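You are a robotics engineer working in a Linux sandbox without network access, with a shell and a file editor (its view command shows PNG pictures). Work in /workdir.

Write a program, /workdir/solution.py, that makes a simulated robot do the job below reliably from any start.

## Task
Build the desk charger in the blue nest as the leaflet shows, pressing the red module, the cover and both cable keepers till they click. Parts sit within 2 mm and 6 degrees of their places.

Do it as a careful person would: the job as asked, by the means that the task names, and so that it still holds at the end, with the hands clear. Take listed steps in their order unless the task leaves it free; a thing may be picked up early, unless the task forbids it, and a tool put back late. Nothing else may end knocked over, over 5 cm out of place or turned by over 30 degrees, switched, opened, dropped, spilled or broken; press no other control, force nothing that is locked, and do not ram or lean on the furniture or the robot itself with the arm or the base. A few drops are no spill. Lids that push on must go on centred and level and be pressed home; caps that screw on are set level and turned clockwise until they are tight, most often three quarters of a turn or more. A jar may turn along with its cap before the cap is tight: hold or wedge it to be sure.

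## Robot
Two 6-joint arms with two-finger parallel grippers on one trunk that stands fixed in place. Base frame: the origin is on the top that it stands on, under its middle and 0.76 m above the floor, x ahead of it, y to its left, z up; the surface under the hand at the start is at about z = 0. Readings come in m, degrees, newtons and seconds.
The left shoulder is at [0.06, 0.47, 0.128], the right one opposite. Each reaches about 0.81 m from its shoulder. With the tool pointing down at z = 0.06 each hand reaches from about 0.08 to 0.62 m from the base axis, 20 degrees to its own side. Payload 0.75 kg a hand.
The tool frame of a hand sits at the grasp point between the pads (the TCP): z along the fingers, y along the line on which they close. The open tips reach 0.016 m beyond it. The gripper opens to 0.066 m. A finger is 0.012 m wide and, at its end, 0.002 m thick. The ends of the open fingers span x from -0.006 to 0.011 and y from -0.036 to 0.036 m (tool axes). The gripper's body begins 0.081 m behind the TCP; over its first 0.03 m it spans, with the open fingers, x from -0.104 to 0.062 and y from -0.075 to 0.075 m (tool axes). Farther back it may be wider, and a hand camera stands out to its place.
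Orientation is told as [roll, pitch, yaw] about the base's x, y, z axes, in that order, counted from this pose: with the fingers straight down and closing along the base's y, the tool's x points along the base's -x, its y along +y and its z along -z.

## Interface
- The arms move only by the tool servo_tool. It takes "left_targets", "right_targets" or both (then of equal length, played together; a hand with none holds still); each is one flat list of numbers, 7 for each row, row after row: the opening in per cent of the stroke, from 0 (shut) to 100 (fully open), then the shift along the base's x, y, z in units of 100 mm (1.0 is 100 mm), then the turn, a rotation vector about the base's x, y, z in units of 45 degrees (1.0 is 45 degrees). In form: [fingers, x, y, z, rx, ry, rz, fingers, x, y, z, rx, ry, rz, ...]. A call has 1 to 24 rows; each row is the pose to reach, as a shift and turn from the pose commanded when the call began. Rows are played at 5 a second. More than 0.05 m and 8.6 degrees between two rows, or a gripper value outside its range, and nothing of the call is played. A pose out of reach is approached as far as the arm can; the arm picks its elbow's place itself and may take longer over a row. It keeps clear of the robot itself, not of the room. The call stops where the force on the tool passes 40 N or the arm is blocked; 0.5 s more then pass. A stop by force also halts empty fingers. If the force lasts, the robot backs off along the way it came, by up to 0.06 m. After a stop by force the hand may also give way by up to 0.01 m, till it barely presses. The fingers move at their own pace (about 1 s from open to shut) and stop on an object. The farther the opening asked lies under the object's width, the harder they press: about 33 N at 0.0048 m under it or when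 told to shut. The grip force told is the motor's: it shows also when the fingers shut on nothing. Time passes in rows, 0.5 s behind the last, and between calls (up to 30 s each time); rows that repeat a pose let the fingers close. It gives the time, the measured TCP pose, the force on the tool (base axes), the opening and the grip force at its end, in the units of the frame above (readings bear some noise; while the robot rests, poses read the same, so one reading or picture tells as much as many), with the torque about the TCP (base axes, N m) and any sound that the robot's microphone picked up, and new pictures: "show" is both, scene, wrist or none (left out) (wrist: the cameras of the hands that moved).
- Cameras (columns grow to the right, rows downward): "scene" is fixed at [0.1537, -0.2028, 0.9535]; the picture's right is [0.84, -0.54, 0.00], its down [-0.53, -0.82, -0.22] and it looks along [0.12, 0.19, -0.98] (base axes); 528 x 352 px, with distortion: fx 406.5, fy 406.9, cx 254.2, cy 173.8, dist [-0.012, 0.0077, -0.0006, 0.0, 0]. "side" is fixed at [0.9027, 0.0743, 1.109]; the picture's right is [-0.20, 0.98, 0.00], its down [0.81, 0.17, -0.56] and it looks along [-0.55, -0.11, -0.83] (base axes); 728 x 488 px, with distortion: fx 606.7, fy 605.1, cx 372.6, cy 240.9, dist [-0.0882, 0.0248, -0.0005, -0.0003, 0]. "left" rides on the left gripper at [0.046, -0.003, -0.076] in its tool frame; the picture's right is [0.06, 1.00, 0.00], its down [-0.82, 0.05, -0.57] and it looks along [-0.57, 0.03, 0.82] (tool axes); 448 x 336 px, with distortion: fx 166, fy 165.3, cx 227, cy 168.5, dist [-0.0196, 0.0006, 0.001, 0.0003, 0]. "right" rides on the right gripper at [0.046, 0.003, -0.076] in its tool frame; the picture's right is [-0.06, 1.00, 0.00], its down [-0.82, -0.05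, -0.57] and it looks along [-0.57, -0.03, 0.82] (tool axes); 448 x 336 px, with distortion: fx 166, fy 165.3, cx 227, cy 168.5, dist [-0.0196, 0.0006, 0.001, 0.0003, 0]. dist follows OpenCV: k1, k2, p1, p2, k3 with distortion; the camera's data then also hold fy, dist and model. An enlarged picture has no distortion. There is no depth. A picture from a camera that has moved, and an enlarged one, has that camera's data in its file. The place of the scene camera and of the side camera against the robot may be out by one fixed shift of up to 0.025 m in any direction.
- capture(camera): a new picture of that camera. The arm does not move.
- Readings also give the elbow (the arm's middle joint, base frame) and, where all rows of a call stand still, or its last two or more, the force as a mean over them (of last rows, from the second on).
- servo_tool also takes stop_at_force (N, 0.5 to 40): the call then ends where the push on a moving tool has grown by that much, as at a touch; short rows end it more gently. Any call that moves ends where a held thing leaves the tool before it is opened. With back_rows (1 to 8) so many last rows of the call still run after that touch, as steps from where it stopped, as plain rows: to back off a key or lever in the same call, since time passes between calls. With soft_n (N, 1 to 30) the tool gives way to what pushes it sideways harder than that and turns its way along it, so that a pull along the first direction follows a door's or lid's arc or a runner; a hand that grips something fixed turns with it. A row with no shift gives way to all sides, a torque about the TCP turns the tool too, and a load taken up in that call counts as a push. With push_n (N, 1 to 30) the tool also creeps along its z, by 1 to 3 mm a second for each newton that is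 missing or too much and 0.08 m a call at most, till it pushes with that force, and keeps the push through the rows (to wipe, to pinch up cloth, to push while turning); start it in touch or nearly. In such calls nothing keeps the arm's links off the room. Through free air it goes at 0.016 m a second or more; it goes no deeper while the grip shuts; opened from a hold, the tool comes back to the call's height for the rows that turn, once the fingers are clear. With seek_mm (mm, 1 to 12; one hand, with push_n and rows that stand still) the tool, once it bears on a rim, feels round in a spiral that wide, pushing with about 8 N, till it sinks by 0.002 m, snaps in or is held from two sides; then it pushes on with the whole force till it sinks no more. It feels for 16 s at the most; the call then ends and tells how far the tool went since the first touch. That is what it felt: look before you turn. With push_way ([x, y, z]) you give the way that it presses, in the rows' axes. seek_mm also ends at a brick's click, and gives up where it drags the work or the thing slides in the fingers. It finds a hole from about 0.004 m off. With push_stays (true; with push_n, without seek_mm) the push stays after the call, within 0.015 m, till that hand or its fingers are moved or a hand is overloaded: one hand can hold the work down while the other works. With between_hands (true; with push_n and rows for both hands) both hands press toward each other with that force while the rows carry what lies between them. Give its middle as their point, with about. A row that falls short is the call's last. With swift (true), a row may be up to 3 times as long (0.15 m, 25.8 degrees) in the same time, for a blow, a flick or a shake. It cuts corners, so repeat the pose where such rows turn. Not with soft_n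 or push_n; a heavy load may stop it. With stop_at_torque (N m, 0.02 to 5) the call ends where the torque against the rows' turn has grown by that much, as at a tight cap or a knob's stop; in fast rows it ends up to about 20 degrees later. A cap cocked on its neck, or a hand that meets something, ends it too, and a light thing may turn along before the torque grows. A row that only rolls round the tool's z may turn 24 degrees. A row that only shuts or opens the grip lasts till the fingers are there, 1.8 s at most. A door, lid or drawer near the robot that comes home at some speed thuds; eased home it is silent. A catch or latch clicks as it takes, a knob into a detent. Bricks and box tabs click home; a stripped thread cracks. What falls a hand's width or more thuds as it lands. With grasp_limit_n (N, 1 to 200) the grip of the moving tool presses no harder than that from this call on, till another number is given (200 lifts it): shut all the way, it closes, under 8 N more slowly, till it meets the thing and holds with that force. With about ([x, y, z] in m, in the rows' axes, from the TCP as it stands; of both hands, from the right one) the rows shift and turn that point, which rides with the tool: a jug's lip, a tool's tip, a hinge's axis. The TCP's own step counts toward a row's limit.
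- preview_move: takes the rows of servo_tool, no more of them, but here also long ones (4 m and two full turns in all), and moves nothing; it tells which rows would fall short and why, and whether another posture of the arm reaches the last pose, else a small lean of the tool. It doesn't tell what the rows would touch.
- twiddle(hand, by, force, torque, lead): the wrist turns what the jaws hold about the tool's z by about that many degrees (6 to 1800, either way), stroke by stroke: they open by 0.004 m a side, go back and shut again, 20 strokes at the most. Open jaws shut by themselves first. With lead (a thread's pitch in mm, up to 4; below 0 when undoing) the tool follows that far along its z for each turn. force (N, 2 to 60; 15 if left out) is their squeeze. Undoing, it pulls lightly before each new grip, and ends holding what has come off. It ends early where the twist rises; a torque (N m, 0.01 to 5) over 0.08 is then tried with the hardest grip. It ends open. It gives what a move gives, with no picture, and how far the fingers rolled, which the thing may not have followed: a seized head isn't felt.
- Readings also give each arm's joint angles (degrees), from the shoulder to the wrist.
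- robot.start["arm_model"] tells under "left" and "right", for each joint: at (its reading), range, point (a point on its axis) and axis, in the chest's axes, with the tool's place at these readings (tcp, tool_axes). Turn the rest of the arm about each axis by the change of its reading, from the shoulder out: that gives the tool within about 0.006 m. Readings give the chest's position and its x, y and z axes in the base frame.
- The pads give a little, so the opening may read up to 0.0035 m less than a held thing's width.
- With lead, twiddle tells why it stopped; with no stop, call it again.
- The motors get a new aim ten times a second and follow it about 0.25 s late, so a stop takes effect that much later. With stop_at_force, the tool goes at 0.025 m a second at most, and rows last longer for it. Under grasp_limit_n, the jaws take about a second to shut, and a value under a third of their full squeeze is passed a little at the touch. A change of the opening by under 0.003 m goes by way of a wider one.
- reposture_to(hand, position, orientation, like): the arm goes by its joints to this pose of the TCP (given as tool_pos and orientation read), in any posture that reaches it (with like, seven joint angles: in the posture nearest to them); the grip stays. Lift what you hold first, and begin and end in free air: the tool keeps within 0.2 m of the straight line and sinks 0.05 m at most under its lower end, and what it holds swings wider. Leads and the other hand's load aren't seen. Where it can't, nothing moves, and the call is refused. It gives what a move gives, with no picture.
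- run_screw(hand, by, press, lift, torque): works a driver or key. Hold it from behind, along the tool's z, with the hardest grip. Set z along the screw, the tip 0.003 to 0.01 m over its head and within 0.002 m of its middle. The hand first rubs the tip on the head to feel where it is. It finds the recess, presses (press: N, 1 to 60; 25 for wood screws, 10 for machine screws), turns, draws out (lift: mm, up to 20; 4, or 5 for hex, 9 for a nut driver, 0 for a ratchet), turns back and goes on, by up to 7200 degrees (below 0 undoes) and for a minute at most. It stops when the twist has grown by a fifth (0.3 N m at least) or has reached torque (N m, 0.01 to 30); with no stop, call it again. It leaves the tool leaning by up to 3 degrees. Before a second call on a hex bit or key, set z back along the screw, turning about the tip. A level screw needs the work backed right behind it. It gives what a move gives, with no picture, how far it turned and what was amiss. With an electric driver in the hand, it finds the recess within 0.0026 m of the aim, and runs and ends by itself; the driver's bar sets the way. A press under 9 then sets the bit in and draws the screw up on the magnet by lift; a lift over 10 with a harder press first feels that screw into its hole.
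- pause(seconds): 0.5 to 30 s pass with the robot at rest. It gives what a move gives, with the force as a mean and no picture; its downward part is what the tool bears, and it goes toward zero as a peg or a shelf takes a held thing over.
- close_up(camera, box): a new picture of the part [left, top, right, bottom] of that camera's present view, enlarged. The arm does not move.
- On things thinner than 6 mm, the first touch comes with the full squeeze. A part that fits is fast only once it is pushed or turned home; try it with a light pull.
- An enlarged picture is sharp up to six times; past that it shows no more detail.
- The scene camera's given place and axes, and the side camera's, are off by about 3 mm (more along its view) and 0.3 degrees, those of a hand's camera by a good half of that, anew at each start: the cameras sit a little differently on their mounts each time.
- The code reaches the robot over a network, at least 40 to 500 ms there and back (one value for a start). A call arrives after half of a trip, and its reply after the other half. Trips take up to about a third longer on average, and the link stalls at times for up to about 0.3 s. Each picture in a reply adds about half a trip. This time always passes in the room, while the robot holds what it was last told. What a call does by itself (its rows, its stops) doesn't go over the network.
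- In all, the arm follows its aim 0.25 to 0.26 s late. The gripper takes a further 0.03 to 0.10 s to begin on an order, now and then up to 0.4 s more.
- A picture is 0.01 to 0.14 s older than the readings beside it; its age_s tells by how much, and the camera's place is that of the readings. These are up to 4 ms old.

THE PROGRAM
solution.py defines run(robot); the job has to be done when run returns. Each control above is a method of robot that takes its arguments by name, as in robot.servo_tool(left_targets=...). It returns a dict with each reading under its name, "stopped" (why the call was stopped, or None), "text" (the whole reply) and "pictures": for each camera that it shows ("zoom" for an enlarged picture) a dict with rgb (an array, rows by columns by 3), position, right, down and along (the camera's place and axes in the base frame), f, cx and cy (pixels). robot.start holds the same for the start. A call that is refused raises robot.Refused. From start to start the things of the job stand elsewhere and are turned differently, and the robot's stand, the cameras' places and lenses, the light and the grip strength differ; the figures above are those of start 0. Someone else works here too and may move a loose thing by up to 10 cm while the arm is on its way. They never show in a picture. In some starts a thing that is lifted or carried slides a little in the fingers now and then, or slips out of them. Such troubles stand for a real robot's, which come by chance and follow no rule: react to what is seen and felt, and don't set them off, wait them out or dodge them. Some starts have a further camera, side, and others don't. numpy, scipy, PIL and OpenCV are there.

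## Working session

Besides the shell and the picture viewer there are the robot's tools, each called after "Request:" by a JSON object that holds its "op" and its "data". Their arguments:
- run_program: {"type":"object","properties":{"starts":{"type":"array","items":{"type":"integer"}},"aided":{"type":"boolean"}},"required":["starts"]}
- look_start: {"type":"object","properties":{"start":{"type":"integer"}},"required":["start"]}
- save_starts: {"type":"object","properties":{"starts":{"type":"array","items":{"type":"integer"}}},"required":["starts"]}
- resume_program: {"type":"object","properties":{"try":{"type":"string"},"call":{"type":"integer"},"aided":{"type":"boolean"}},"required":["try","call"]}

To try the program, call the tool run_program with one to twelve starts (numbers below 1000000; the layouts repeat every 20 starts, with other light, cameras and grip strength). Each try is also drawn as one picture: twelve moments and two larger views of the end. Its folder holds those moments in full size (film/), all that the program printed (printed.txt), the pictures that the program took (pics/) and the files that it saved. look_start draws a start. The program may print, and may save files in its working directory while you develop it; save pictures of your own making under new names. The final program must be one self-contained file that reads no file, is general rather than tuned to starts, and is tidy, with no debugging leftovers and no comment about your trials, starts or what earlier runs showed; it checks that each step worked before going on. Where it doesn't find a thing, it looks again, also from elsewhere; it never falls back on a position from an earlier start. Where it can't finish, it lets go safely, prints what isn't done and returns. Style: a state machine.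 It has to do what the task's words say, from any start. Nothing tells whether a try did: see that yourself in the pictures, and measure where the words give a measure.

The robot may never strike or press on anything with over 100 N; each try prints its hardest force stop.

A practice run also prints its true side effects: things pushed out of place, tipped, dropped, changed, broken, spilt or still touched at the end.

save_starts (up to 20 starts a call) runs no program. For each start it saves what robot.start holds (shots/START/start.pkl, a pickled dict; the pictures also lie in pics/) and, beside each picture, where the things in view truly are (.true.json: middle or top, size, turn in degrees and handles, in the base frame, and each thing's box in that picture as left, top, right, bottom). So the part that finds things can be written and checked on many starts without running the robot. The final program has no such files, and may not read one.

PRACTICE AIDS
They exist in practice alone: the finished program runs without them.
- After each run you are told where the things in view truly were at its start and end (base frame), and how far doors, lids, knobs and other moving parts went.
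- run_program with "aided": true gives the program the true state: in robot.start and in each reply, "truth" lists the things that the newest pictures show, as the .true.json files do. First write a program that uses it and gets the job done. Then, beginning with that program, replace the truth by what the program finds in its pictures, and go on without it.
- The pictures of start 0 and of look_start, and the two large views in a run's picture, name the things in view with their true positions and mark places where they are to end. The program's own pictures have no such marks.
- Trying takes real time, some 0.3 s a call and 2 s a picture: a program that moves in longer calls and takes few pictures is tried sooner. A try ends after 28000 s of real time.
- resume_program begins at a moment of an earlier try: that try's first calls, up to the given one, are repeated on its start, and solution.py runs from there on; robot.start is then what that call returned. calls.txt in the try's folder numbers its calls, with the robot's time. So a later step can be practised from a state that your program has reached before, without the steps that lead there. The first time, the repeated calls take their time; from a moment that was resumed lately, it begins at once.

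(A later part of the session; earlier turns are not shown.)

```bash
cd /workdir; cat src/k_job.py
```

```text
# ---------------------------------------------------------------- the job

class Pecks:
    """Chooses where to try a hole next, from where the part has landed in vain."""

    GRID = np.stack(np.mgrid[-3:3.01:0.15, -3:3.01:0.15], -1)

    def __init__(self):
        self.odds, self.count = np.exp(-np.linalg.norm(self.GRID, axis=2) / 0.45), 0
        self.drift = np.zeros(2)

    def wish(self):
        chance = cv2.GaussianBlur(self.odds, (0, 0), 3)
        return self.GRID[np.unravel_index(chance.argmax(), chance.shape)]

    def aim(self):
        """Where to aim, given how the arm has drifted on its way down."""
        return np.r_[self.wish() - self.drift, 0]

    def missed(self, landing):
        self.count += 1
        self.drift += np.clip(landing[:2] - self.wish(), -2, 2) / min(self.count + 1, 4)
        self.odds *= 1 - 0.8 * np.exp(-(np.abs(self.GRID - landing[:2]).max(2) / 0.55) ** 4)


class Job:
    """The state machine. Each state is a method that returns the next one."""

    SQUEEZE, MOST_TROUBLES, MOST_PICKS = 28, 10, 14

    def __init__(self, robot):
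        self.bench = Bench(robot)
        self.part = self.plan = self.origin = self.pecks = None
        self.troubles, self.picks = collections.Counter(), collections.Counter()
        self.spoilt, self.clicked, self.looks, self.shaken = [], set(), 0, False
        self.reach, self.trust = 14, 0.0
        self.state = self.withdraw

    def run(self):
        while self.state:
            try:
                self.state = self.state()
            except Trouble as trouble:
                print(f'{self.step.name}: {trouble}')
                self.troubles[self.step.name] += 1
                self.state = self.after_trouble()

    def after_trouble(self):
        if self.state in (self.give_up, self.finish):
            return self.report
        if self.troubles[self.step.name] > self.MOST_TROUBLES:
            return self.give_up
        return self.state if self.state in (self.withdraw, self.survey) else self.recover

    @property
    def left(self):
        return [step for step in STEPS if step.name not in self.bench.fitted]

    @property
    def step(self):
        return (self.left or STEPS[-1:])[0]

    def base(self, step):
        return self.bench.fitted.get(step.base, self.bench.nest)

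    def seats(self, step, ways_round=NEST.twins):
        base = self.base(step)
        return [base.pose @ twin @ step.seat for twin in (ways_round if base.kind is NEST else [np.eye(4)])]

    def seat(self, step=None, part=None):
        """The part's seat, turned as near to the part as it may be."""
        step, part = step or self.step, part or self.part
        T = self.plan.goal if part.holder and self.plan.final else part.pose
        return min((twin_near(step.kind, seat, T) for seat in self.seats(step)), key=lambda seat: angle(seat @ inv(T)))

    def misfit(self, step=None, part=None):
        """The step from the seat to the part, in the seat's axes."""
        part = part or self.part
        seat, middle = self.seat(step, part), shift(*part.kind.model.middle)
        return both(seat).T @ gap(part.pose @ middle, seat @ middle)

    def sits(self, step=None, part=None, high=0.0):
        """Whether the part is believed to be in its seat, or at most that much over it."""
        part = part or self.part
        misfit = self.misfit(step, part) / (2 if part in self.clicked else 1)
        misfit[2] -= np.clip(misfit[2], 0, high)
        return np.linalg.norm(misfit[:3]) < 1.8 and np.linalg.norm(misfit[3:5 if part.kind is GUIDE else 6]) < 5.5

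    def tool_for(self, T):
        """The tool's pose that puts the held part at T."""
        return T @ inv(self.part.local)

    def withdraw(self):
        """Takes both arms out of the fixed cameras' view."""
        for arm in self.bench.arms:
            arm.anchor()
            if abs(arm.joints[0]) < 140:
                arm.follow([arm.joints - (0, 4, 0, 0, 0, 0), arm.folded(max(abs(arm.joints[0]), 50)), arm.folded(150)])
        return self.survey

    def survey(self):
        bench = self.bench
        camera = bench.overheads[self.troubles[self.step.name] % len(bench.overheads)]
        view = camera.panorama(bench.robot, WORK_AREA, 1.5)
        bench.find_fixtures(view)
        view = bench.balance(view)
        bench.use(bench.nearest_arm(bench.nest.middle))
        bench.scan(view)
        return self.find

    def find(self):
        """Measures the next part with the hand's camera."""
        bench, step = self.bench, self.step
        rivals = [part for part in bench.loose() if part.kind is step.kind]
        if not rivals:
            return self.search
        self.part = part = self.part if self.part in rivals else rivals[0]
        place, reach, trust = part.middle, self.reach, self.trust
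        self.reach, self.trust = 14, 0.0
        bench.use(bench.nearest_arm(place))
        if not bench.locate(part, place, reach, trust):
            part.local = shift(*(place - part.middle)) @ part.local
            bench.refute(part)
            return self.search
        self.looks = 0
        if self.sits(high=step.proud):
            return self.press if step.press and part not in self.clicked else self.accept
        return self.choose

    def search(self):
        """Looks for the next part from one more place."""
        bench, number = self.bench, self.looks
        self.looks += 1
        if number == 2:
            part = next(part for part in bench.missing if part.kind is self.step.kind)
            bench.enter(part, part.kind.resting(np.eye(3), bench.nest.middle, NEST_FLOOR), bench.nest)
            self.part, self.reach = part, 65
            return self.find
        view = bench.overview(max(number - 2, 0) if number > 1 else 0)
        if view is None:
            self.looks = 0
            self.troubles[self.step.name] += 4
            raise Trouble('it is nowhere to be seen')
        if view.source in bench.overheads:
            bench.find_nest(view, 160)
        bench.scan(view)
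        return self.find

    def choose(self):
        bench, part, step = self.bench, self.part, self.step

        def penalties(arm, tools):
            cost = np.full(len(tools), 0.0 if arm is bench.arm else 0.4)
            for tool in self.spoilt:
                cost += 1.5 * (np.linalg.norm(tools[:, :3, :3] - tool[:3, :3], axis=(1, 2)) < 0.5)
            return cost

        self.picks[step.name] += 1
        if self.picks[step.name] > self.MOST_PICKS:
            return self.give_up
        room = bench.room(without=part)
        seats = self.seats(step, self.handy_ways_round() if step.kind is HOUSING else None)
        for _ in range(4):  # a flat part may lie in one of the tray's shallow pockets
            self.plan = plan_transfer(bench.arms, part.kind, part.pose, seats, room, penalties)
            if self.plan:
                bench.use(self.plan.arm)
                return self.pick
            room.lower(1.2)
        raise Trouble('there is no way to take hold of it')

    def handy_ways_round(self):
        """The ways round in the nest that leave the hand most room to bring the module in."""
        bench, costs = self.bench, []
        module = next((part for part in bench.loose() if part.kind is MODULE), None)
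        if module is None:
            return NEST.twins
        for twin in NEST.twins:
            built = {'nest': Thing(NEST, bench.nest.pose @ twin)}
            for step in itertools.takewhile(lambda step: step.kind is not MODULE, STEPS):
                built[step.name] = Thing(step.kind, built[step.base].pose @ step.seat)
            gone = [thing.kind for thing in built.values()] + [MODULE]
            room = Room(bench.tray, [*built.values()] + [part for part in bench.loose() if part.kind not in gone], bench.clutter)
            seats = [built[step.base].pose @ step.seat for step in STEPS if step.kind is MODULE]
            plan = plan_transfer(bench.arms, MODULE, module.pose, seats, room)
            costs.append(plan.cost if plan else np.inf)
        return [twin for twin, cost in zip(NEST.twins, costs) if cost <= min(costs) + 0.1]

    def pick(self):
        bench, part, plan = self.bench, self.part, self.plan
        arm, size = bench.arm, part.kind.model.size

        def above(height):
            tool = part.pose @ plan.grip
            return shift(*unit(Z - tool[2, 1] * tool[:3, 1]) * height) @ tool

        arm.opening = min(plan.width + PICK_SPARE, Arm.STROKE)
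        bench.go(above(32))
        if not bench.track(bench.picture(part.middle, 1.1 * size + 12), part, sliding(2, 3)):
            raise Trouble('it is no longer where it was seen')
        self.origin = part.pose
        self.spoilt.append(above(0))
        for height, stride, tolerance in ((16, 5, (1.5, 1.5, 3)), (0, 3, (1.2, 1.2, 0.7))):
            arm.glide(above(height), stride)
            arm.settle(above(height), tolerance, 3)
            if np.linalg.norm(gap(above(height), arm.pose)[:3]) > 4.5:
                raise Trouble('something is in the way of the fingers')
        arm.grip(0, grasp_limit_n=self.SQUEEZE)
        if not -4 < arm.width - plan.width < 2.5:
            if arm.width < 1.5:
                bench.refute(part)
            arm.grip(plan.width + PICK_SPARE)
            raise Trouble('the fingers did not close on it as planned')
        bench.belief.hand(part, arm)
        self.clicked.discard(part)
        self.centre_in_pads(np.array([0.4, 2, 0.3, 4, 1.5, 4]))
        arm.glide(raised(arm.pose, 12), 4, free=False)
        arm.glide(raised(arm.pose, 22))
        self.check_hold(bench.picture(part.middle, 1.1 * size + 10))
        self.spoilt.pop()
        return self.carry

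    def centre_in_pads(self, slack):
        """Takes in that the pads have moved the part by about the slack, and hold it square between them."""
        part, belief = self.part, self.bench.belief
        belief.loosen([part], slack)
        closing = part.local[:3, :3] @ self.plan.grip[:3, 1]
        grip = self.plan.grip[:3, 3] + self.plan.grip[:3, :3] @ TIP
        R = aligning(closing, Y) @ part.local[:3, :3]
        square = pose(R, apply(part.local, grip) * (1, 0, 1) - R @ grip)
        belief.assume(part, Thing(None, np.eye(4), part.holder), part.holder.pose @ square, (ANY, 0.25, ANY, 1.5, ANY, 1.0))

    def holding(self):
        return bool(self.part and self.part.holder) and self.bench.arm.width > self.plan.width - 5

    def check_hold(self, view):
        if not self.holding():
            raise Trouble('it has slipped out of the fingers')
        if not self.bench.track(view, self.part, np.array([2, 0.2, 3.5, 1.2, 4.5, 1.2]), need=0.35):
            raise Trouble('it is not in the fingers as it should be')

    def hover(self):
        """How high over its seat the part is brought; a large one goes higher, to be clear of what lies beside the nest."""
        return max(self.step.sink + 26, (64 - self.seat()[2, 3]) * (self.step.kind in SHELLS))

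    def carry(self):
        self.pecks = Pecks()
        self.bench.go(self.tool_for(raised(self.seat(), self.hover()) if self.plan.final else raised(self.plan.goal, 26)))
        return self.align if self.plan.final else self.put_down

    def put_down(self):
        bench, part, goal = self.bench, self.part, self.plan.goal
        try:
            self.check_hold(bench.picture(part.middle, 1.1 * part.kind.model.size + 10))
        except Trouble:
            if not self.holding():
                raise
        bench.arm.glide(self.tool_for(raised(goal, 4)), 5, free=False)
        bench.arm.glide(self.tool_for(raised(goal, -1)), 1.5, free=False)
        self.let_go(PICK_SPARE)
        self.reach, self.trust = 18, 0.17
        return self.review if self.shaken else self.find

    def let_go(self, spare):
        bench, arm = self.bench, self.bench.arm
        bench.belief.hand(self.part, None)
        arm.grip(self.plan.width + spare)
        arm.glide(raised(arm.pose, 12), 3, free=False)
        arm.glide(raised(arm.pose, 16))

    def look_at_seat(self, margin):
        """Measures the held part and the work in one picture, and tells if the work was seen."""
        model, seat = self.part.kind.model, self.seat()
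        view = self.bench.picture((self.part.middle + apply(seat, model.middle)) / 2, max(0.9 * model.size, 45) + margin)
        self.check_hold(view)
        return self.bench.track_work(view)

    def align(self):
        """Brings the part close over its seat. A large one hides that, so it is first held to either side."""
        arm, sink, large, seen = self.bench.arm, self.step.sink, self.step.kind in SHELLS, False
        for aside in (0, 50, -50) if large else (0,):
            over = self.tool_for(self.seat() @ shift(0, aside, self.hover()))
            if np.linalg.norm(gap(over, arm.pose)[:3]) > 8 and np.isfinite(arm.strain(over)):
                arm.glide(over, 15)
            seen |= self.look_at_seat(85)
        if seen:
            if large:
                arm.glide(self.tool_for(raised(self.seat(), self.hover() - 6)), 10)
            arm.glide(self.tool_for(raised(self.seat(), sink + 4)), 5)
            if self.look_at_seat(40) or large:
                return self.insert
        raise Trouble('its place is not where it was')

    def insert(self):
        """Lowers the part once, and pushes it home if it goes in."""
        bench, step, arm, pecks = self.bench, self.step, self.bench.arm, self.pecks
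        clicks = bench.robot.clicks

        def over_seat(height):
            return self.tool_for(self.seat() @ shift(*pecks.aim() + height * Z))

        arm.glide(over_seat(step.sink + 2.5), 2, free=False)
        arm.settle(over_seat(step.sink + 2.5), (0.6, 0.6, 1.5), 1)
        arm.glide(over_seat(step.sink - 3.5), 1, free=False)
        if step.kind is COVER:
            self.rub(clicks)
        if not self.holding():
            raise Trouble('it has slipped out of the fingers')
        landing = self.misfit()
        entered = landing[2] < step.sink - 1.2 or bench.robot.clicks > clicks
        if entered:
            arm.glide(self.tool_for(raised(self.seat(), -1)), 1.5, free=False)
            for force in (4, 9, 15) if step.press else (3,):
                if bench.robot.clicks == clicks:
                    arm.bear_down(force)
        if step.press and bench.robot.clicks > clicks:
            self.clicked.add(self.part)
            self.let_go(SEAT_SPARE)
            return self.check
        pecks.missed(landing)
        if entered or step.kind is COVER or pecks.count % 3 == 0:
            bench.belief.loosen([self.part], np.array([0.2, 0.1, 0.4, 0.5, 1, 0.5]))
            bench.shake_work()
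            self.look_at_seat(40)
            if self.misfit()[2] < max(step.proud - 0.7, 1.2):
                self.let_go(SEAT_SPARE)
                return self.check
        if pecks.count >= 24:
            self.spoilt.append(self.origin @ self.plan.grip)
            raise Trouble('it does not go in')
        if pecks.count % 6:
            return self.insert
        arm.glide(raised(arm.pose, 12), 3, free=False)
        return self.align

    def rub(self, clicks):
        """Works the cover to and fro on top of the blocks, so that its end walls drop into their grooves."""
        arm, wish, drift = self.bench.arm, self.pecks.wish(), np.zeros(2)
        phases = np.linspace(0, 2 * np.pi, 19)[1:]
        for sweep in (0.7, -1.5, 1.5, -2.2):
            height = self.misfit()[2]
            if self.bench.robot.clicks > clicks or height < 0.5 or not self.holding():
                return
            middle = self.seat() @ shift(*wish - drift, height)
            way = [self.tool_for(middle @ shift(sweep * np.sin(phase), 0, 0) @ turn(Z, 3 * np.sin(3 * phase))) for phase in phases]
            arm.follow(arm.aim(np.array(way)), False, 5)
            drift += 0.6 * np.clip(self.misfit()[:2] - wish, -2, 2)

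    def press(self):
        """Pushes the part with the shut fingers till it clicks."""
        bench, arm, part = self.bench, self.bench.arm, self.part
        self.picks[self.step.name] += 1
        point, clicks = apply(part.pose, self.step.press), bench.robot.clicks
        heading, leans = np.degrees(np.arctan2(*(point - arm.shoulder)[1::-1])), np.repeat((0, 8, 16, 24), 2)
        R = np.array([rot(Z * heading) @ rot(Y * -lean) @ rot(Z * (yaw_of(part.pose) - heading + 90 + 180 * k)) @ DOWN
                      for k, lean in enumerate(leans)])
        tools = pose(R, point - R @ TIP)
        tool = tools[(arm.strain(tools) + (leans / 16) ** 2 + np.abs(arm.aim(tools) - arm.joints)[:, 5] / 400).argmin()]
        arm.opening = 0
        bench.go(raised(tool, 15))
        arm.glide(raised(tool, 3), 4)
        arm.settle(raised(tool, 3), (0.6, 0.6, 1.5), 2)
        arm.glide(raised(tool, -2), 1.5, free=False)
        for force in (5, 10, 16, 22, 28):
            if bench.robot.clicks > clicks or arm.bear_down(force):
                break
        if bench.robot.clicks > clicks:
            self.clicked.add(part)
        arm.glide(raised(tool, 8), 3, free=False)
        arm.opening = Arm.STROKE
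        arm.glide(raised(tool, 30))
        self.measure()
        if not self.sits() or (part not in self.clicked and self.misfit()[2] > 0.7):
            return self.choose
        return self.accept

    def measure(self):
        """Measures the part against the work from two sides."""
        bench, part, views, seen = self.bench, self.part, [], []
        bench.belief.loosen([part], spread(0.7, 1.5))
        bench.shake_work()
        for _ in range(2):
            views.append(bench.view_of(part.middle, 125 + 0.4 * part.kind.model.size, max(part.kind.model.size, 50) + 35, views))
            if not bench.track_work(views[-1]):
                raise Trouble('the work is not where it was')
            seen.append(bench.track(views[-1], part, spread(1.5, 4), need=0.35))
        if not any(seen):
            raise Trouble('it is not where it was let go')

    def check(self):
        step = self.step
        self.measure()
        if step.press and self.part not in self.clicked and self.sits(high=step.proud):
            return self.press
        if not self.sits():
            raise Trouble('it does not sit in its place')
        return self.accept

    def accept(self):
        bench, step = self.bench, self.step
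        bench.belief.assume(self.part, self.base(step), self.seat(), (0.5, 0.5, 0.3, 0.5, 0.5, 10 if step.kind is GUIDE else 1))
        bench.fitted[step.name] = self.part
        self.part, self.spoilt = None, []
        return self.inspect if self.step.kind is COVER or not self.left else self.find

    def inspect(self):
        """Makes sure that the fitted parts which can be seen still sit in their places."""
        bench, views, missed = self.bench, [], collections.Counter()
        shut = 'top cover' in bench.fitted
        doubtful = [step for step in STEPS if step.name in bench.fitted and (step.kind in (COVER, KEEPER) or not shut)]
        while doubtful and len(views) < 3:
            views.append(bench.view_of(bench.nest.middle + 20 * Z, 150, 140, views))
            if not bench.track_work(views[-1]):
                raise Trouble('the work is not where it was')
            for step in list(doubtful):
                part = bench.fitted[step.name]
                if bench.showing(views[-1], part) > 1.5 * part.kind.model.size:
                    if bench.track(views[-1], part, spread(0.5, 1.5), need=0.3) and self.sits(step, part):
                        doubtful.remove(step)
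                    missed[step.name] += 1
        for step in [step for step in doubtful if missed[step.name] > 1][:1]:
            print(f'{step.name}: it may have come loose')
            self.troubles[step.name] += 1
            if self.troubles[step.name] <= 3 and not any(other.base == step.name for other in STEPS if other.name in bench.fitted):
                self.part = bench.fitted.pop(step.name)
        return self.find if self.left else self.finish

    def recover(self):
        """Lifts the hand clear; what it still holds goes back to where it came from."""
        bench, arm, part = self.bench, self.bench.arm, self.part
        self.shaken = True
        if part and part.holder and not self.holding():
            bench.belief.hand(part, None)
            part.local = part.kind.resting(part.local[:3, :3], part.middle, float(bench.room(without=part).height(part.middle)))
            self.reach = 45
        if arm.pose[2, 3] < 110:
            arm.glide(raised(arm.pose, 30), 4, free=False)
        if self.holding():
            self.plan = self.plan._replace(goal=self.origin, final=False)
            return self.carry
        return self.review

    def review(self):
        """Finds the nest and the loose things anew."""
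        bench = self.bench
        view = bench.overview(0)
        bench.find_nest(view, 160)
        bench.scan(view)
        bench.use(bench.nearest_arm(bench.nest.middle))
        bench.find_nest()
        self.shaken = False
        return self.inspect

    def give_up(self):
        if self.holding():
            self.bench.go(self.tool_for(raised(self.origin, 25)))
            self.bench.arm.glide(self.tool_for(self.origin), 3, free=False)
            self.let_go(PICK_SPARE)
        return self.finish

    def finish(self):
        for arm in self.bench.arms:
            self.bench.park(arm)
        return self.report

    def report(self):
        print('Not fitted: ' + ', '.join(step.name for step in self.left) if self.left else 'The charger is built.')


def run(robot):
    Job(robot).run()
```

```bash
cd /workdir; cat src/j_bench.py
```

```text
# ---------------------------------------------------------------- moving and looking

def spread(mm, degrees):
    return np.array([mm] * 3 + [degrees] * 3, float)


def sliding(mm, degrees):
    """The spread of a thing that stays on its level."""
    return np.array([mm, mm, 0.05 * mm, 0.05 * degrees, 0.05 * degrees, degrees])


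def raised(T, height):
    return shift(0, 0, height) @ T


ANY, CLUTTER_TOP = 1e3, 45
WORK_AREA = box((70, 590), (-420, 400), (0,), None).points


class Bench:
    """The robot, and the things on the table as far as they are known."""

    def __init__(self, robot):
        self.robot, self.belief = Link(robot), Belief()
        self.arms = [Arm(self.robot, side) for side in ('left', 'right')]
        for arm in self.arms:
            self.belief.admit(arm, arm.SPREAD)
            self.belief.admit(arm.camera, spread(1.6, 0.2))
        pictures = robot.start['pictures']
        self.overheads = [Camera(name, pictures[name], camera_pose(pictures[name])) for name in ('scene', 'side') if name in pictures]
        for camera in self.overheads:
            self.belief.admit(camera, spread(15, 0.3))
        self.tray, self.nest = Thing(TRAY, np.eye(4)), Thing(NEST, np.eye(4))
        self.parts, self.missing = [], [Thing(step.kind, np.eye(4)) for step in STEPS]
        self.fitted, self.refuted = {}, []
        self.unexplained, self.clutter = None, np.zeros(Room.SHAPE, np.float32)

    def room(self, without=None):
        return Room(self.tray, [t for t in [self.nest] + self.parts if t is not without and not t.holder], self.clutter)

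    def work(self):
        """The nest and what is fitted in it."""
        return [self.nest, *self.fitted.values()]

    def loose(self):
        return [part for part in self.parts if part not in self.work() and not part.holder]

    def go(self, goal):
        """Takes the working arm's tool to a pose in free air."""
        self.travel(self.arm, self.arm.aim(goal))

    def travel(self, arm, joints):
        if arm.adrift:
            arm.anchor()
        load = [apply(t.local, t.kind.model.point[::7]) for t in self.parts if t.holder is arm]
        arm.follow(route(arm, joints, self.room(), *load))

    def park(self, arm):
        if abs(arm.joints[0]) < 140:
            self.travel(arm, arm.folded(150))

    def use(self, arm):
        """Makes this the working arm; the other one gets out of the way."""
        for other in self.arms:
            if other is not arm:
                self.park(other)
        self.arm = arm
        if not arm.calibrated:
            self.calibrate()

    def nearest_arm(self, point):
        """The arm to look at a point with; the working one if it is near enough."""
        return min(self.arms, key=lambda arm: np.linalg.norm((point - arm.shoulder)[:2]) - 70 * (arm is self.arm))

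    def picture(self, point, field):
        arm = self.arm
        picture = arm.camera.close_up(self.robot, point, field)
        arm.note(camera_pose(picture) @ inv(arm.mount))
        self.belief.age(arm)
        return View(picture, arm.camera.pose, arm.camera)

    def view_of(self, point, distance, field, earlier=()):
        """Goes where the hand's camera sees the point, from another side than in the earlier views, and looks."""
        rays = [unit(point - view.camera[:3, 3]) for view in earlier]
        room = self.room()
        for farther in (0, 30, 70):
            tool = vantage(self.arm, point, distance + farther, room, rays)
            if tool is not None:
                self.arm.opening = Arm.STROKE
                self.go(tool)
                return self.picture(point, field)
        raise Trouble('there is no place to look from')

    def shade(self, view, thing):
        """Tells the view where its camera is, and what may stand before the thing."""
        view.refresh()
        eye, middle, arm = view.camera[:3, 3], thing.middle, view.source.holder
        view.blockers = [(f.kind.model, f.pose) for f in arm.fingers()] if arm and thing.kind not in FINGERS.values() else []
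        for other in [self.tray, self.nest] + self.parts:
            share = np.clip((other.middle - eye) @ (middle - eye) / ((middle - eye) @ (middle - eye)), 0, 1)
            distance = np.linalg.norm(eye + share * (middle - eye) - other.middle)
            if other is not thing and distance < (other.kind.model.size + thing.kind.model.size) / 2:
                view.blockers.append((other.kind.model, other.pose))

    def track(self, view, thing, slack=None, need=0.4, along=()):
        """Corrects the belief by a view of a thing, and tells if it was seen.

        It may have moved by about the slack, and then the things in along have moved with it.
        """
        belief, camera, model = self.belief, view.source, thing.kind.model
        need *= thing.kind.contrast
        self.shade(view, thing)

        def sighted(*slack):
            T, support, info = belief.sight(view, camera, thing, *slack)
            return support, T, tempered(info, model, T, view.camera[:3, 3])

        def merit(support, T, info):
            return support - 0.06 - 0.01 * belief.surprise(thing, camera, T, info, slack) ** 2

        found = sighted()
        if slack is not None:
            wider = sighted(slack)
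            if merit(*wider) > found[0]:
                found = wider
        support, T, info = found
        if support < need:
            return False
        if belief.surprise(thing, camera, T, info) > 4.5:
            if slack is None:
                return False
            firm = 4 * np.linalg.inv(belief.doubt(thing, camera, spread(0.05, 0.05)))
            unmoved = fit(model, thing.pose, [view], (1.6, 1.0), (thing.pose, firm))[1]
            if unmoved > merit(*found):
                return unmoved >= need
            belief.loosen(list(dict.fromkeys([thing, *along])), slack)
        belief.relate(thing, camera, T, info)
        return True

    def showing(self, view, thing):
        """The length of the thing's edges that the view shows."""
        self.shade(view, thing)
        contour = Contour(view, thing.kind.model, thing.pose)
        if len(contour.index) <= 5:
            return 0.0
        contour.lay(thing.pose)
        return contour.length

    def track_work(self, view):
        """Corrects the belief about the nest and the large parts in it, and tells if they were seen."""
        lengths = {thing: self.showing(view, thing) for thing in self.work() if thing.kind.model.size > 60}
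        seen = False
        for thing in sorted(lengths, key=lengths.get, reverse=True):
            if lengths[thing] > 90 and not (thing.kind is BOARD and 'top cover' in self.fitted):
                slack = sliding(2, 1.5) if not seen and lengths[thing] > 0.6 * max(lengths.values()) else None
                seen |= (seen or slack is not None) and self.track(view, thing, slack, along=self.work())
        return seen

    def adopt(self, thing, views, sightings):
        """Starts the belief about a thing afresh from its sightings in the latest views."""
        model = thing.kind.model
        thing.local = sightings[-1].T
        self.belief.admit(thing, spread(30, 10))
        for view, seen in zip(views, sightings):
            T, _, info = fit(model, seen.T, [view], (1.0,), (seen.T, np.diag(1 / spread(1, 2) ** 2)))
            info = tempered(info + np.diag(1 / spread(5, 5) ** 2), model, T, view.camera[:3, 3])
            if view is not views[-1]:
                info = np.linalg.solve(np.eye(6) + info @ np.diag(spread(1.2, 0.5) ** 2), info)
            self.belief.relate(thing, view.source, view.source.pose @ inv(views[-1].camera) @ T, info)
        self.ground(thing)

    def ground(self, thing, tolerance=(3.0, 9.0)):
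        """Takes in that a thing lies flat on the table, if it seems to."""
        kind, T = thing.kind, thing.pose
        up = max((twin[:3, :3] @ axis for twin in kind.twins for axis in kind.rests), key=lambda axis: T[2, :3] @ axis)
        if kind is GUIDE and abs(up[2]) < 0.5:
            up = unit(T[2, :3] * (1, 1, 0))
        flat = kind.resting(aligning(T[:3, :3] @ up, Z) @ T[:3, :3], thing.middle, 0)
        miss = gap(flat, T)
        if abs(miss[2]) < tolerance[0] and np.linalg.norm(miss[3:]) < tolerance[1]:
            tilt = 0.03 if kind in (NEST, TRAY) else 2.0 if kind is GUIDE and up[2] > 0.5 else 0.7
            self.belief.assume(thing, WORLD, flat, (ANY, ANY, 0.15, tilt, tilt, ANY))

    def balance(self, view):
        """Learns a camera's colour cast from the grey tray, and returns the view without it."""
        self.shade(view, self.tray)
        top = apply(self.tray.pose, TRAY.model.skin[TRAY.model.skin_normal[:, 2] > 0.9][::20])
        pixels = view.project(top[view.free(top)])[0]
        if len(pixels) < 50:
            return view
        grey = np.median(view.sample(view.rgb, pixels[None])[0], axis=0)
        change = np.clip((0.985, 1, 1.015) * grey[1:2] / grey, 0.9, 1.1).astype(np.float32)
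        view.source.gain = view.source.gain * change
        return View(dict(view.picture, rgb=view.picture['rgb'] * change), view.camera, view.source)

    def calibrate(self):
        """Learns the working arm's errors from views of the nest, the tray and its own fingers."""
        arm, views = self.arm, []
        self.find_nest()
        for finger in arm.fingers():
            views = views or [self.picture(apply(arm.pose, (0, 0, -4)), 76)]
            self.track(views[0], finger, need=0.3)
        for _ in range(3):
            views.append(self.view_of(self.nest.middle, 175, 175, views[1:]))
            if not self.track(views[-1], self.nest, need=0.35):
                self.find_nest()
        view = self.view_of(self.tray.middle, 270, 400)
        self.track(view, self.tray, need=0.3)
        self.balance(view)
        arm.calibrated = True

    def find_nest(self, view=None, reach=125):
        """Finds the nest, by default with the hand's camera, and with it what is fitted in it."""
        nest, belief = self.nest, self.belief
        view = view or self.view_of(nest.middle, 250, 330)
        self.shade(view, nest)
        others = [blocker for blocker in view.blockers if blocker[0] not in [part.kind.model for part in self.work()]]

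        def judged(T):
            view.blockers = others + [(part.kind.model, T @ inv(nest.pose) @ part.pose) for part in self.fitted.values()]
            T, _, info = fit(NEST.model, T, [view], (4, 2.5, 1.6, 1.0), (T, np.diag(1 / spread(5, 2) ** 2)))
            return Sighting(view, NEST.model, T), info

        view.blockers = others
        firmness = (0, 0, 1, 99, 99, 0) if view.source in self.overheads else (0,) * 6
        poses = [s.T for s in recognise(view, NEST, nest.middle, reach, None, firmness)[:3]] + [nest.pose]
        best, info = max((judged(twin_near(NEST, T, nest.pose)) for T in poses), key=lambda rival: rival[0].score)
        if best.support < 0.4 or best.colour < 0.6:
            raise Trouble('the nest is not where it was')
        info = tempered(info, NEST.model, best.T, view.camera[:3, 3])
        if belief.surprise(nest, view.source, best.T, info) > 4.5:
            moved = best.T @ inv(nest.pose)
            for thing in self.work():
                thing.local = moved @ thing.local
            belief.loosen(self.work(), spread(30, 10))
            self.shake_work()
        belief.relate(nest, view.source, best.T, info)
        self.ground(nest, (40, 15))

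    def shake_work(self):
        """Allows that the fitted parts have moved within their play."""
        for first in range(1, min(len(self.work()), 3)):
            self.belief.loosen(self.work()[first:], sliding(0.3, 0.3))

    def locate(self, part, place, reach, trust):
        """Looks at a place from two sides or more, and tells whether the part lies there.

        trust: how much it counts that the part is believed to be turned as it is.
        """
        kind, model = part.kind, part.kind.model
        room, views, rivals = self.room(without=part), [], []
        for count in range(1, 5):
            part.local = shift(*(place - part.middle)) @ part.local
            views.append(self.view_of(place, 125 + 0.45 * model.size, 1.1 * model.size + 2 * reach, views))
            self.shade(views[-1], part)
            fresh = [seen.T for seen in recognise(views[-1], kind, place, reach, room)]
            rivals = weighed(views, kind, fresh[:3] + [rival[-1].T for _, rival in rivals] + fresh[3:], part.pose, trust)
            merit, best = rivals[0] if rivals else (0, [])
            need = max([0.42] + [0.72 * seen.support for seen in best])
            good = [(view, seen) for view, seen in zip(views, best)
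                    if seen.support > need and seen.colour > 0.55 and not room.buries(model, seen.T)]
            if not good or good[-1][0] is not views[-1]:
                if count - len(good) > 1:
                    return False
                continue
            place, reach = apply(best[-1].T, model.middle), 7
            if count == 4 or len(good) > 1 and (len(rivals) < 2 or merit - rivals[1][0] > 0.15):
                self.adopt(part, *zip(*good))
                return True
        return False

    def find_fixtures(self, view):
        """Finds the tray and the nest in a top view."""
        for fixture in (self.tray, self.nest):
            kind = fixture.kind
            view.refresh()
            rivals = [recognise(view.crop(place, kind.model.size + 110), kind, place, 25, None, (0, 0, 0, 99, 99, 0))[0]
                      for place in likely_places(view, kind, 2)]
            best = max(rivals, key=lambda rival: rival.score, default=None)
            if best is None or best.support < 0.35:
                raise Trouble('the tray or the nest is not in sight')
            fixture.local = best.T
            self.belief.admit(fixture, spread(30, 10))
            self.belief.assume(fixture, view.source, best.T, (1.5, 1.5, 4, 0.3, 0.3, 0.3))
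            self.ground(fixture, (60, 15))

    def overview(self, number):
        """A top view: first from each fixed camera, then from a hand over each part of the table; at last None."""
        if number < len(self.overheads):
            for arm in self.arms:
                self.park(arm)
            view = self.overheads[number].panorama(self.robot, WORK_AREA, 1.5)
            self.track(view, self.tray, need=0.3)
            return self.balance(view)
        for x, y in list(itertools.product((480, 350, 220), (-180, 0, 180)))[number - len(self.overheads):]:
            place = np.array([x, self.tray.middle[1] + y, 0])
            self.use(self.nearest_arm(place))
            view = self.view_of(place, 270, 280)
            return top_view([view.picture], view.source, place + box(120, 130, (0,), None).points, 1.5)
        return None

    def lose(self, part):
        self.parts.remove(part)
        self.missing.append(part)

    def refute(self, part):
        """Takes in that the part is not where it seemed to be."""
        self.refuted.append((part.kind, part.middle))
        self.lose(part)

    def judge(self, view, part):
        """How well a view bears out that a part lies near where it is believed to be."""
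        self.shade(view, part)
        near = view.crop(part.middle, part.kind.model.size + 30)
        return Sighting(near, part.kind.model, self.belief.sight(near, view.source, part, sliding(1, 2))[0])

    def scan(self, view):
        """Checks the loose parts that a top view shows, and looks in it for the missing ones."""
        view.refresh()
        for part in self.loose():
            seen = self.judge(view, part)
            if seen.share > 0.7 and (seen.support < 0.3 or seen.colour < 0.4):
                self.lose(part)
        spots = view.on_level(np.moveaxis(np.indices(view.shape[::-1])[::-1], 0, -1), 0)
        strange = foreign(view, self.tray) & (self.room().fence(spots) > 0)
        for thing in [self.nest] + self.parts:
            strange &= ~silhouette(view, apply(thing.pose, thing.kind.model.hull), 3)
        for large in (True, False, False):
            kinds = dict.fromkeys(part.kind for part in self.missing if (part.kind.model.size > 60) == large)
            offers = [offer for kind in kinds for offer in self.offers(view, kind, strange)]
            for _, kind, T in sorted(offers, key=lambda offer: -offer[0]):
                part = next((part for part in self.missing if part.kind is kind), None)
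                hull = apply(T, kind.model.hull)
                if part and not any(self.overlap(other, apply(T, kind.model.middle), kind) for other in self.parts):
                    self.enter(part, T, view.source)
                    strange &= ~silhouette(view, hull, 3)
        if view.source in self.overheads:
            self.unexplained = view, strange
        self.map_clutter()

    def map_clutter(self):
        """Works out how high unknown things may stand, from the patches that nothing explains in the last top view."""
        view, strange = self.unexplained
        view.refresh()
        for part in self.loose():
            strange &= ~silhouette(view, apply(part.pose, part.kind.model.hull), 3)
        patches = cv2.morphologyEx(strange.astype(np.uint8), cv2.MORPH_OPEN, np.ones((7, 7)))
        labels = cv2.connectedComponents(patches)[1]
        bulky = np.isin(labels, labels[cv2.erode(patches, np.ones((15, 15))) > 0]).astype(np.uint8)
        cells = np.float32([(0, 0), (500, 0), (0, 500)])
        self.clutter = np.zeros(Room.SHAPE, np.float32)
        for height in range(3, CLUTTER_TOP + 1, 3):
            pixels = view.project(np.c_[cells[:, ::-1] + Room.CORNER + 0.5, [height] * 3])[0]
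            warp = cv2.getAffineTransform(np.float32(pixels), cells)
            self.clutter[cv2.warpAffine(bulky, warp, Room.SHAPE[::-1]) > 0] = height

    @staticmethod
    def overlap(thing, middle, kind):
        model, local = thing.kind.model, apply(inv(thing.pose), middle)
        return np.linalg.norm(local - np.clip(local, model.low, model.high)) < 0.16 * kind.model.size

    def enter(self, part, T, camera):
        part.local = T
        self.belief.admit(part, spread(30, 10))
        self.belief.assume(part, camera, T, spread(1.5, 4))
        self.missing.remove(part)
        self.parts.append(part)

    def offers(self, view, kind, strange):
        """Scores, with kind and pose, for where a missing part may be among the strange pixels of a top view."""
        size, room, offers = kind.model.size, self.room(), []
        for place in likely_places(view, kind, 7, strange if size < 60 else None):
            self.shade(view, Thing(kind, shift(*(place - kind.model.middle))))
            doubts = sum(other is kind and np.linalg.norm((spot - place)[:2]) < 20 for other, spot in self.refuted)
            for seen in recognise(view.crop(place, size + 40), kind, place, 10, room, (0, 0, 1, 0.2, 0.2, 0))[:2]:
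                inner, near, far = (silhouette(view, apply(seen.T, kind.model.hull), margin) for margin in (-1, 2, 8))
                if seen.support > 0.3 and seen.colour > 0.5:
                    alone = strange[inner].mean() - 1.5 * strange[far & ~near].mean()
                    offers.append((seen.score + 0.4 * alone - 0.25 * doubts, kind, seen.T))
            if len(distinct(kind, [T for score, _, T in offers if score > 0.65], 2)) >= sum(part.kind is kind for part in self.missing):
                break
        return offers
```

```bash
cd /workdir; cat dev/lg.sh; wc -l runs/027_start204/log.txt; grep -n "STATE\|==" runs/027_start204/log.txt | head -5; head -c 1500 runs/027_start204/log.txt; ls runs/027_start204
```

```text
#!/bin/bash
# lg.sh run from_call lines
awk -v n=$2 '/^STATE/ && $2>=n {c=1} c' /workdir/runs/$1/log.txt | grep -v "^left\|^right\|^chest" | sed -E 's/ +/ /g; s/\[ /[/g; s/ \]/]/g' | cut -c1-${4:-130} | head -${3:-40}
810 runs/027_start204/log.txt
5:STATE 6 lower housing survey t=15 real=12
29:STATE 30 lower housing find t=52 real=175
47:STATE 51 lower housing search t=130 real=252
52:STATE 65 lower housing find t=139 real=278
57:STATE 70 lower housing choose t=163 real=300
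   anchor 1 left [-0.5  0.4  0.1  0.1  0.2 -0. ]
     mv 3 l free to [-113.5  369.7  200.3] miss [-0.29 -0.3   0.3 ] F [ 2.2  2.  -1.6] w 66.1
   anchor 4 right [-0.4  0.3  0.2  0.1  0.2  0.1]
     mv 6 r free to [-111.  -368.3  201.2] miss [2.21 1.7  1.2 ] F [-1.7  2.7  0.9] w 66.2
STATE 6 lower housing survey t=15 real=12
     mv 19 r free to [175.  -72.6 171.6] miss [-1.13  0.11 -3.36] F [-1.3 -5.6 -4.1] w 66.2
   nest [195.39 -53.    10.5 ] moved [14.4  -5.12  0.    0.    0.    0.1 ]
   track 0021 FM OK sup [0.8] inn [ 0.64 -1.71 -1.25 -0.2  -0.15 -0.58] z 1.7
   track 0021 FP OK sup [0.71] inn [-0.21 -0.31  0.19  0.05  0.04  0.04] z 1.0
     mv 22 r free to [189.69 -70.48  99.81] miss [-1.85  2.66 -0.73] F [2.3 8.7 0.6] w 66.2
   track 0023 NEST OK sup [0.73] inn [-0.66  2.45  0.16 -1.78 -0.06  0.32] z 3.6
     mv 24 r free to [215.86 -36.1   99.81] miss [-0.15 -1.15 -0.53] F [ 0.2  0.8 -0.5] w 66.2
   track 0025 NEST OK sup [0.86] inn [-0.24 -0.5   1.    0.09  0.59  0.07] z 1.9
     mv 27 r free to [172.26 -31.21 101.51] miss [-0.37  1.    1.17] F [0.4 4.1 0. ] w 66.2
   track 0028 NEST OK sup [0.69] inn [ 1.3  -0.09  0.35 -0.86 -0.3  -0.02] z 2.7
     mv 29 r free to [381.78 -69.63 182.55] miss [ 5.05 -1.98 -3.88] F [ 3.2  2.2 -1.2] w 66.2
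   track 0030 TRAY OK sup [0.88] inn [-0.93 -0.23  1.23  0.63  0.24 -0.22] z 2.6
   enter HOUSING [465.  81.  22.] yaw -90 tilt 1
   enter BOARD [ 476. -174.   23.] yaw -179 tilt 1
   enter COVER [463. -47.  22.] yaw -91 tilt 0
   encalls.txt
film
film.png
log.txt
moves.txt
pics
printed.txt
solution.py
v
```

```bash
cd /workdir; grep -n "^STATE\|: it\|: the\|: there" runs/027_start204/log.txt | sed -n 30,130p | cut -c1-110
```

```text
225:STATE 180 cooling block find t=407 real=618
231:STATE 187 cooling block choose t=428 real=641
233:STATE 187 cooling block pick t=428 real=645
243:STATE 198 cooling block carry t=458 real=677
245:STATE 200 cooling block align t=465 real=685
255:STATE 203 cooling block insert t=469 real=695
259:STATE 205 cooling block insert t=474 real=701
273:STATE 214 cooling block check t=492 real=728
285:STATE 218 cooling block accept t=501 real=739
286:STATE 218 red module find t=501 real=739
292:STATE 223 red module choose t=518 real=755
294:STATE 223 red module pick t=518 real=756
303:STATE 232 red module carry t=536 real=779
305:STATE 233 red module put_down t=539 real=783
311:STATE 239 red module find t=551 real=796
316:STATE 243 red module choose t=558 real=806
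318:STATE 243 red module pick t=558 real=807
329:STATE 254 red module carry t=581 real=831
331:STATE 256 red module align t=589 real=840
341:STATE 259 red module insert t=592 real=849
351:>> red module: it is not in the fingers as it should be
352:STATE 267 red module recover t=608 real=878
354:STATE 268 red module carry t=612 real=884
356:STATE 270 red module put_down t=618 real=893
362:STATE 276 red module review t=630 real=906
368:STATE 293 red module inspect t=652 real=932
390:>> light guide: it may have come loose
391:STATE 300 light guide find t=672 real=950
396:STATE 304 light guide choose t=680 real=961
399:STATE 306 light guide pick t=691 real=973
407:STATE 315 light guide carry t=709 real=994
409:STATE 317 light guide put_down t=717 real=1002
415:STATE 323 light guide find t=728 real=1015
420:STATE 327 light guide choose t=734 real=1026
422:STATE 327 light guide pick t=734 real=1032
431:STATE 337 light guide carry t=758 real=1060
433:STATE 339 light guide align t=766 real=1070
443:STATE 342 light guide insert t=769 real=1077
457:STATE 351 light guide check t=788 real=1106
469:STATE 355 light guide accept t=796 real=1117
470:STATE 355 red module find t=796 real=1117
476:STATE 361 red module choose t=816 real=1138
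478:STATE 361 red module pick t=816 real=1139
489:STATE 373 red module carry t=843 real=1167
491:STATE 375 red module align t=851 real=1176
501:STATE 378 red module insert t=854 real=1184
517:STATE 389 red module check t=877 real=1221
528:>> red module: it is not where it was let go
529:STATE 393 red module recover t=886 real=1230
531:STATE 394 red module review t=890 real=1233
537:STATE 411 red module inspect t=912 real=1259
559:>> light guide: it may have come loose
560:STATE 418 light guide find t=929 real=1278
566:STATE 424 light guide choose t=944 real=1294
568:STATE 424 light guide pick t=944 real=1296
578:STATE 436 light guide carry t=973 real=1321
580:STATE 438 light guide align t=982 real=1330
590:STATE 441 light guide insert t=986 real=1338
595:STATE 444 light guide insert t=994 real=1350
600:STATE 447 light guide insert t=1000 real=1360
610:STATE 451 light guide insert t=1007 real=1372
622:STATE 457 light guide insert t=1017 real=1394
634:STATE 463 light guide insert t=1028 real=1415
648:STATE 472 light guide check t=1047 real=1450
660:STATE 476 light guide accept t=1055 real=1460
661:STATE 476 red module find t=1055 real=1460
665:STATE 480 red module search t=1063 real=1471
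669:STATE 494 red module find t=1073 real=1493
670:STATE 494 red module search t=1073 real=1493
673:STATE 506 red module find t=1073 real=1512
674:STATE 506 red module search t=1073 real=1512
676:STATE 506 red module find t=1073 real=1512
680:STATE 511 red module search t=1111 real=1527
686:STATE 517 red module find t=1122 real=1549
687:STATE 517 red module search t=1122 real=1549
689:STATE 520 red module find t=1141 real=1562
690:STATE 520 red module search t=1141 real=1562
692:STATE 522 red module find t=1147 real=1573
693:STATE 522 red module search t=1147 real=1573
696:STATE 527 red module find t=1168 real=1593
697:STATE 527 red module search t=1168 real=1593
700:STATE 531 red module find t=1185 real=1610
701:STATE 531 red module search t=1185 real=1610
703:STATE 533 red module find t=1191 real=1616
704:STATE 533 red module search t=1191 real=1616
707:STATE 537 red module find t=1205 real=1631
708:STATE 537 red module search t=1205 real=1631
712:STATE 540 red module find t=1218 real=1640
716:STATE 544 red module search t=1229 real=1651
718:STATE 546 red module find t=1233 real=1658
719:STATE 546 red module search t=1233 real=1658
722:STATE 550 red module find t=1251 real=1673
723:STATE 550 red module search t=1251 real=1673
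724:>> red module: it is nowhere to be seen
725:STATE 550 red module recover t=1251 real=1673
726:STATE 550 red module review t=1251 real=1673
732:STATE 566 red module inspect t=1278 real=1702
745:STATE 568 red module find t=1282 real=1705
746:STATE 568 red module search t=1282 real=1705
750:STATE 582 red module find t=1290 real=1726
751:STATE 582 red module search t=1290 real=1726
```

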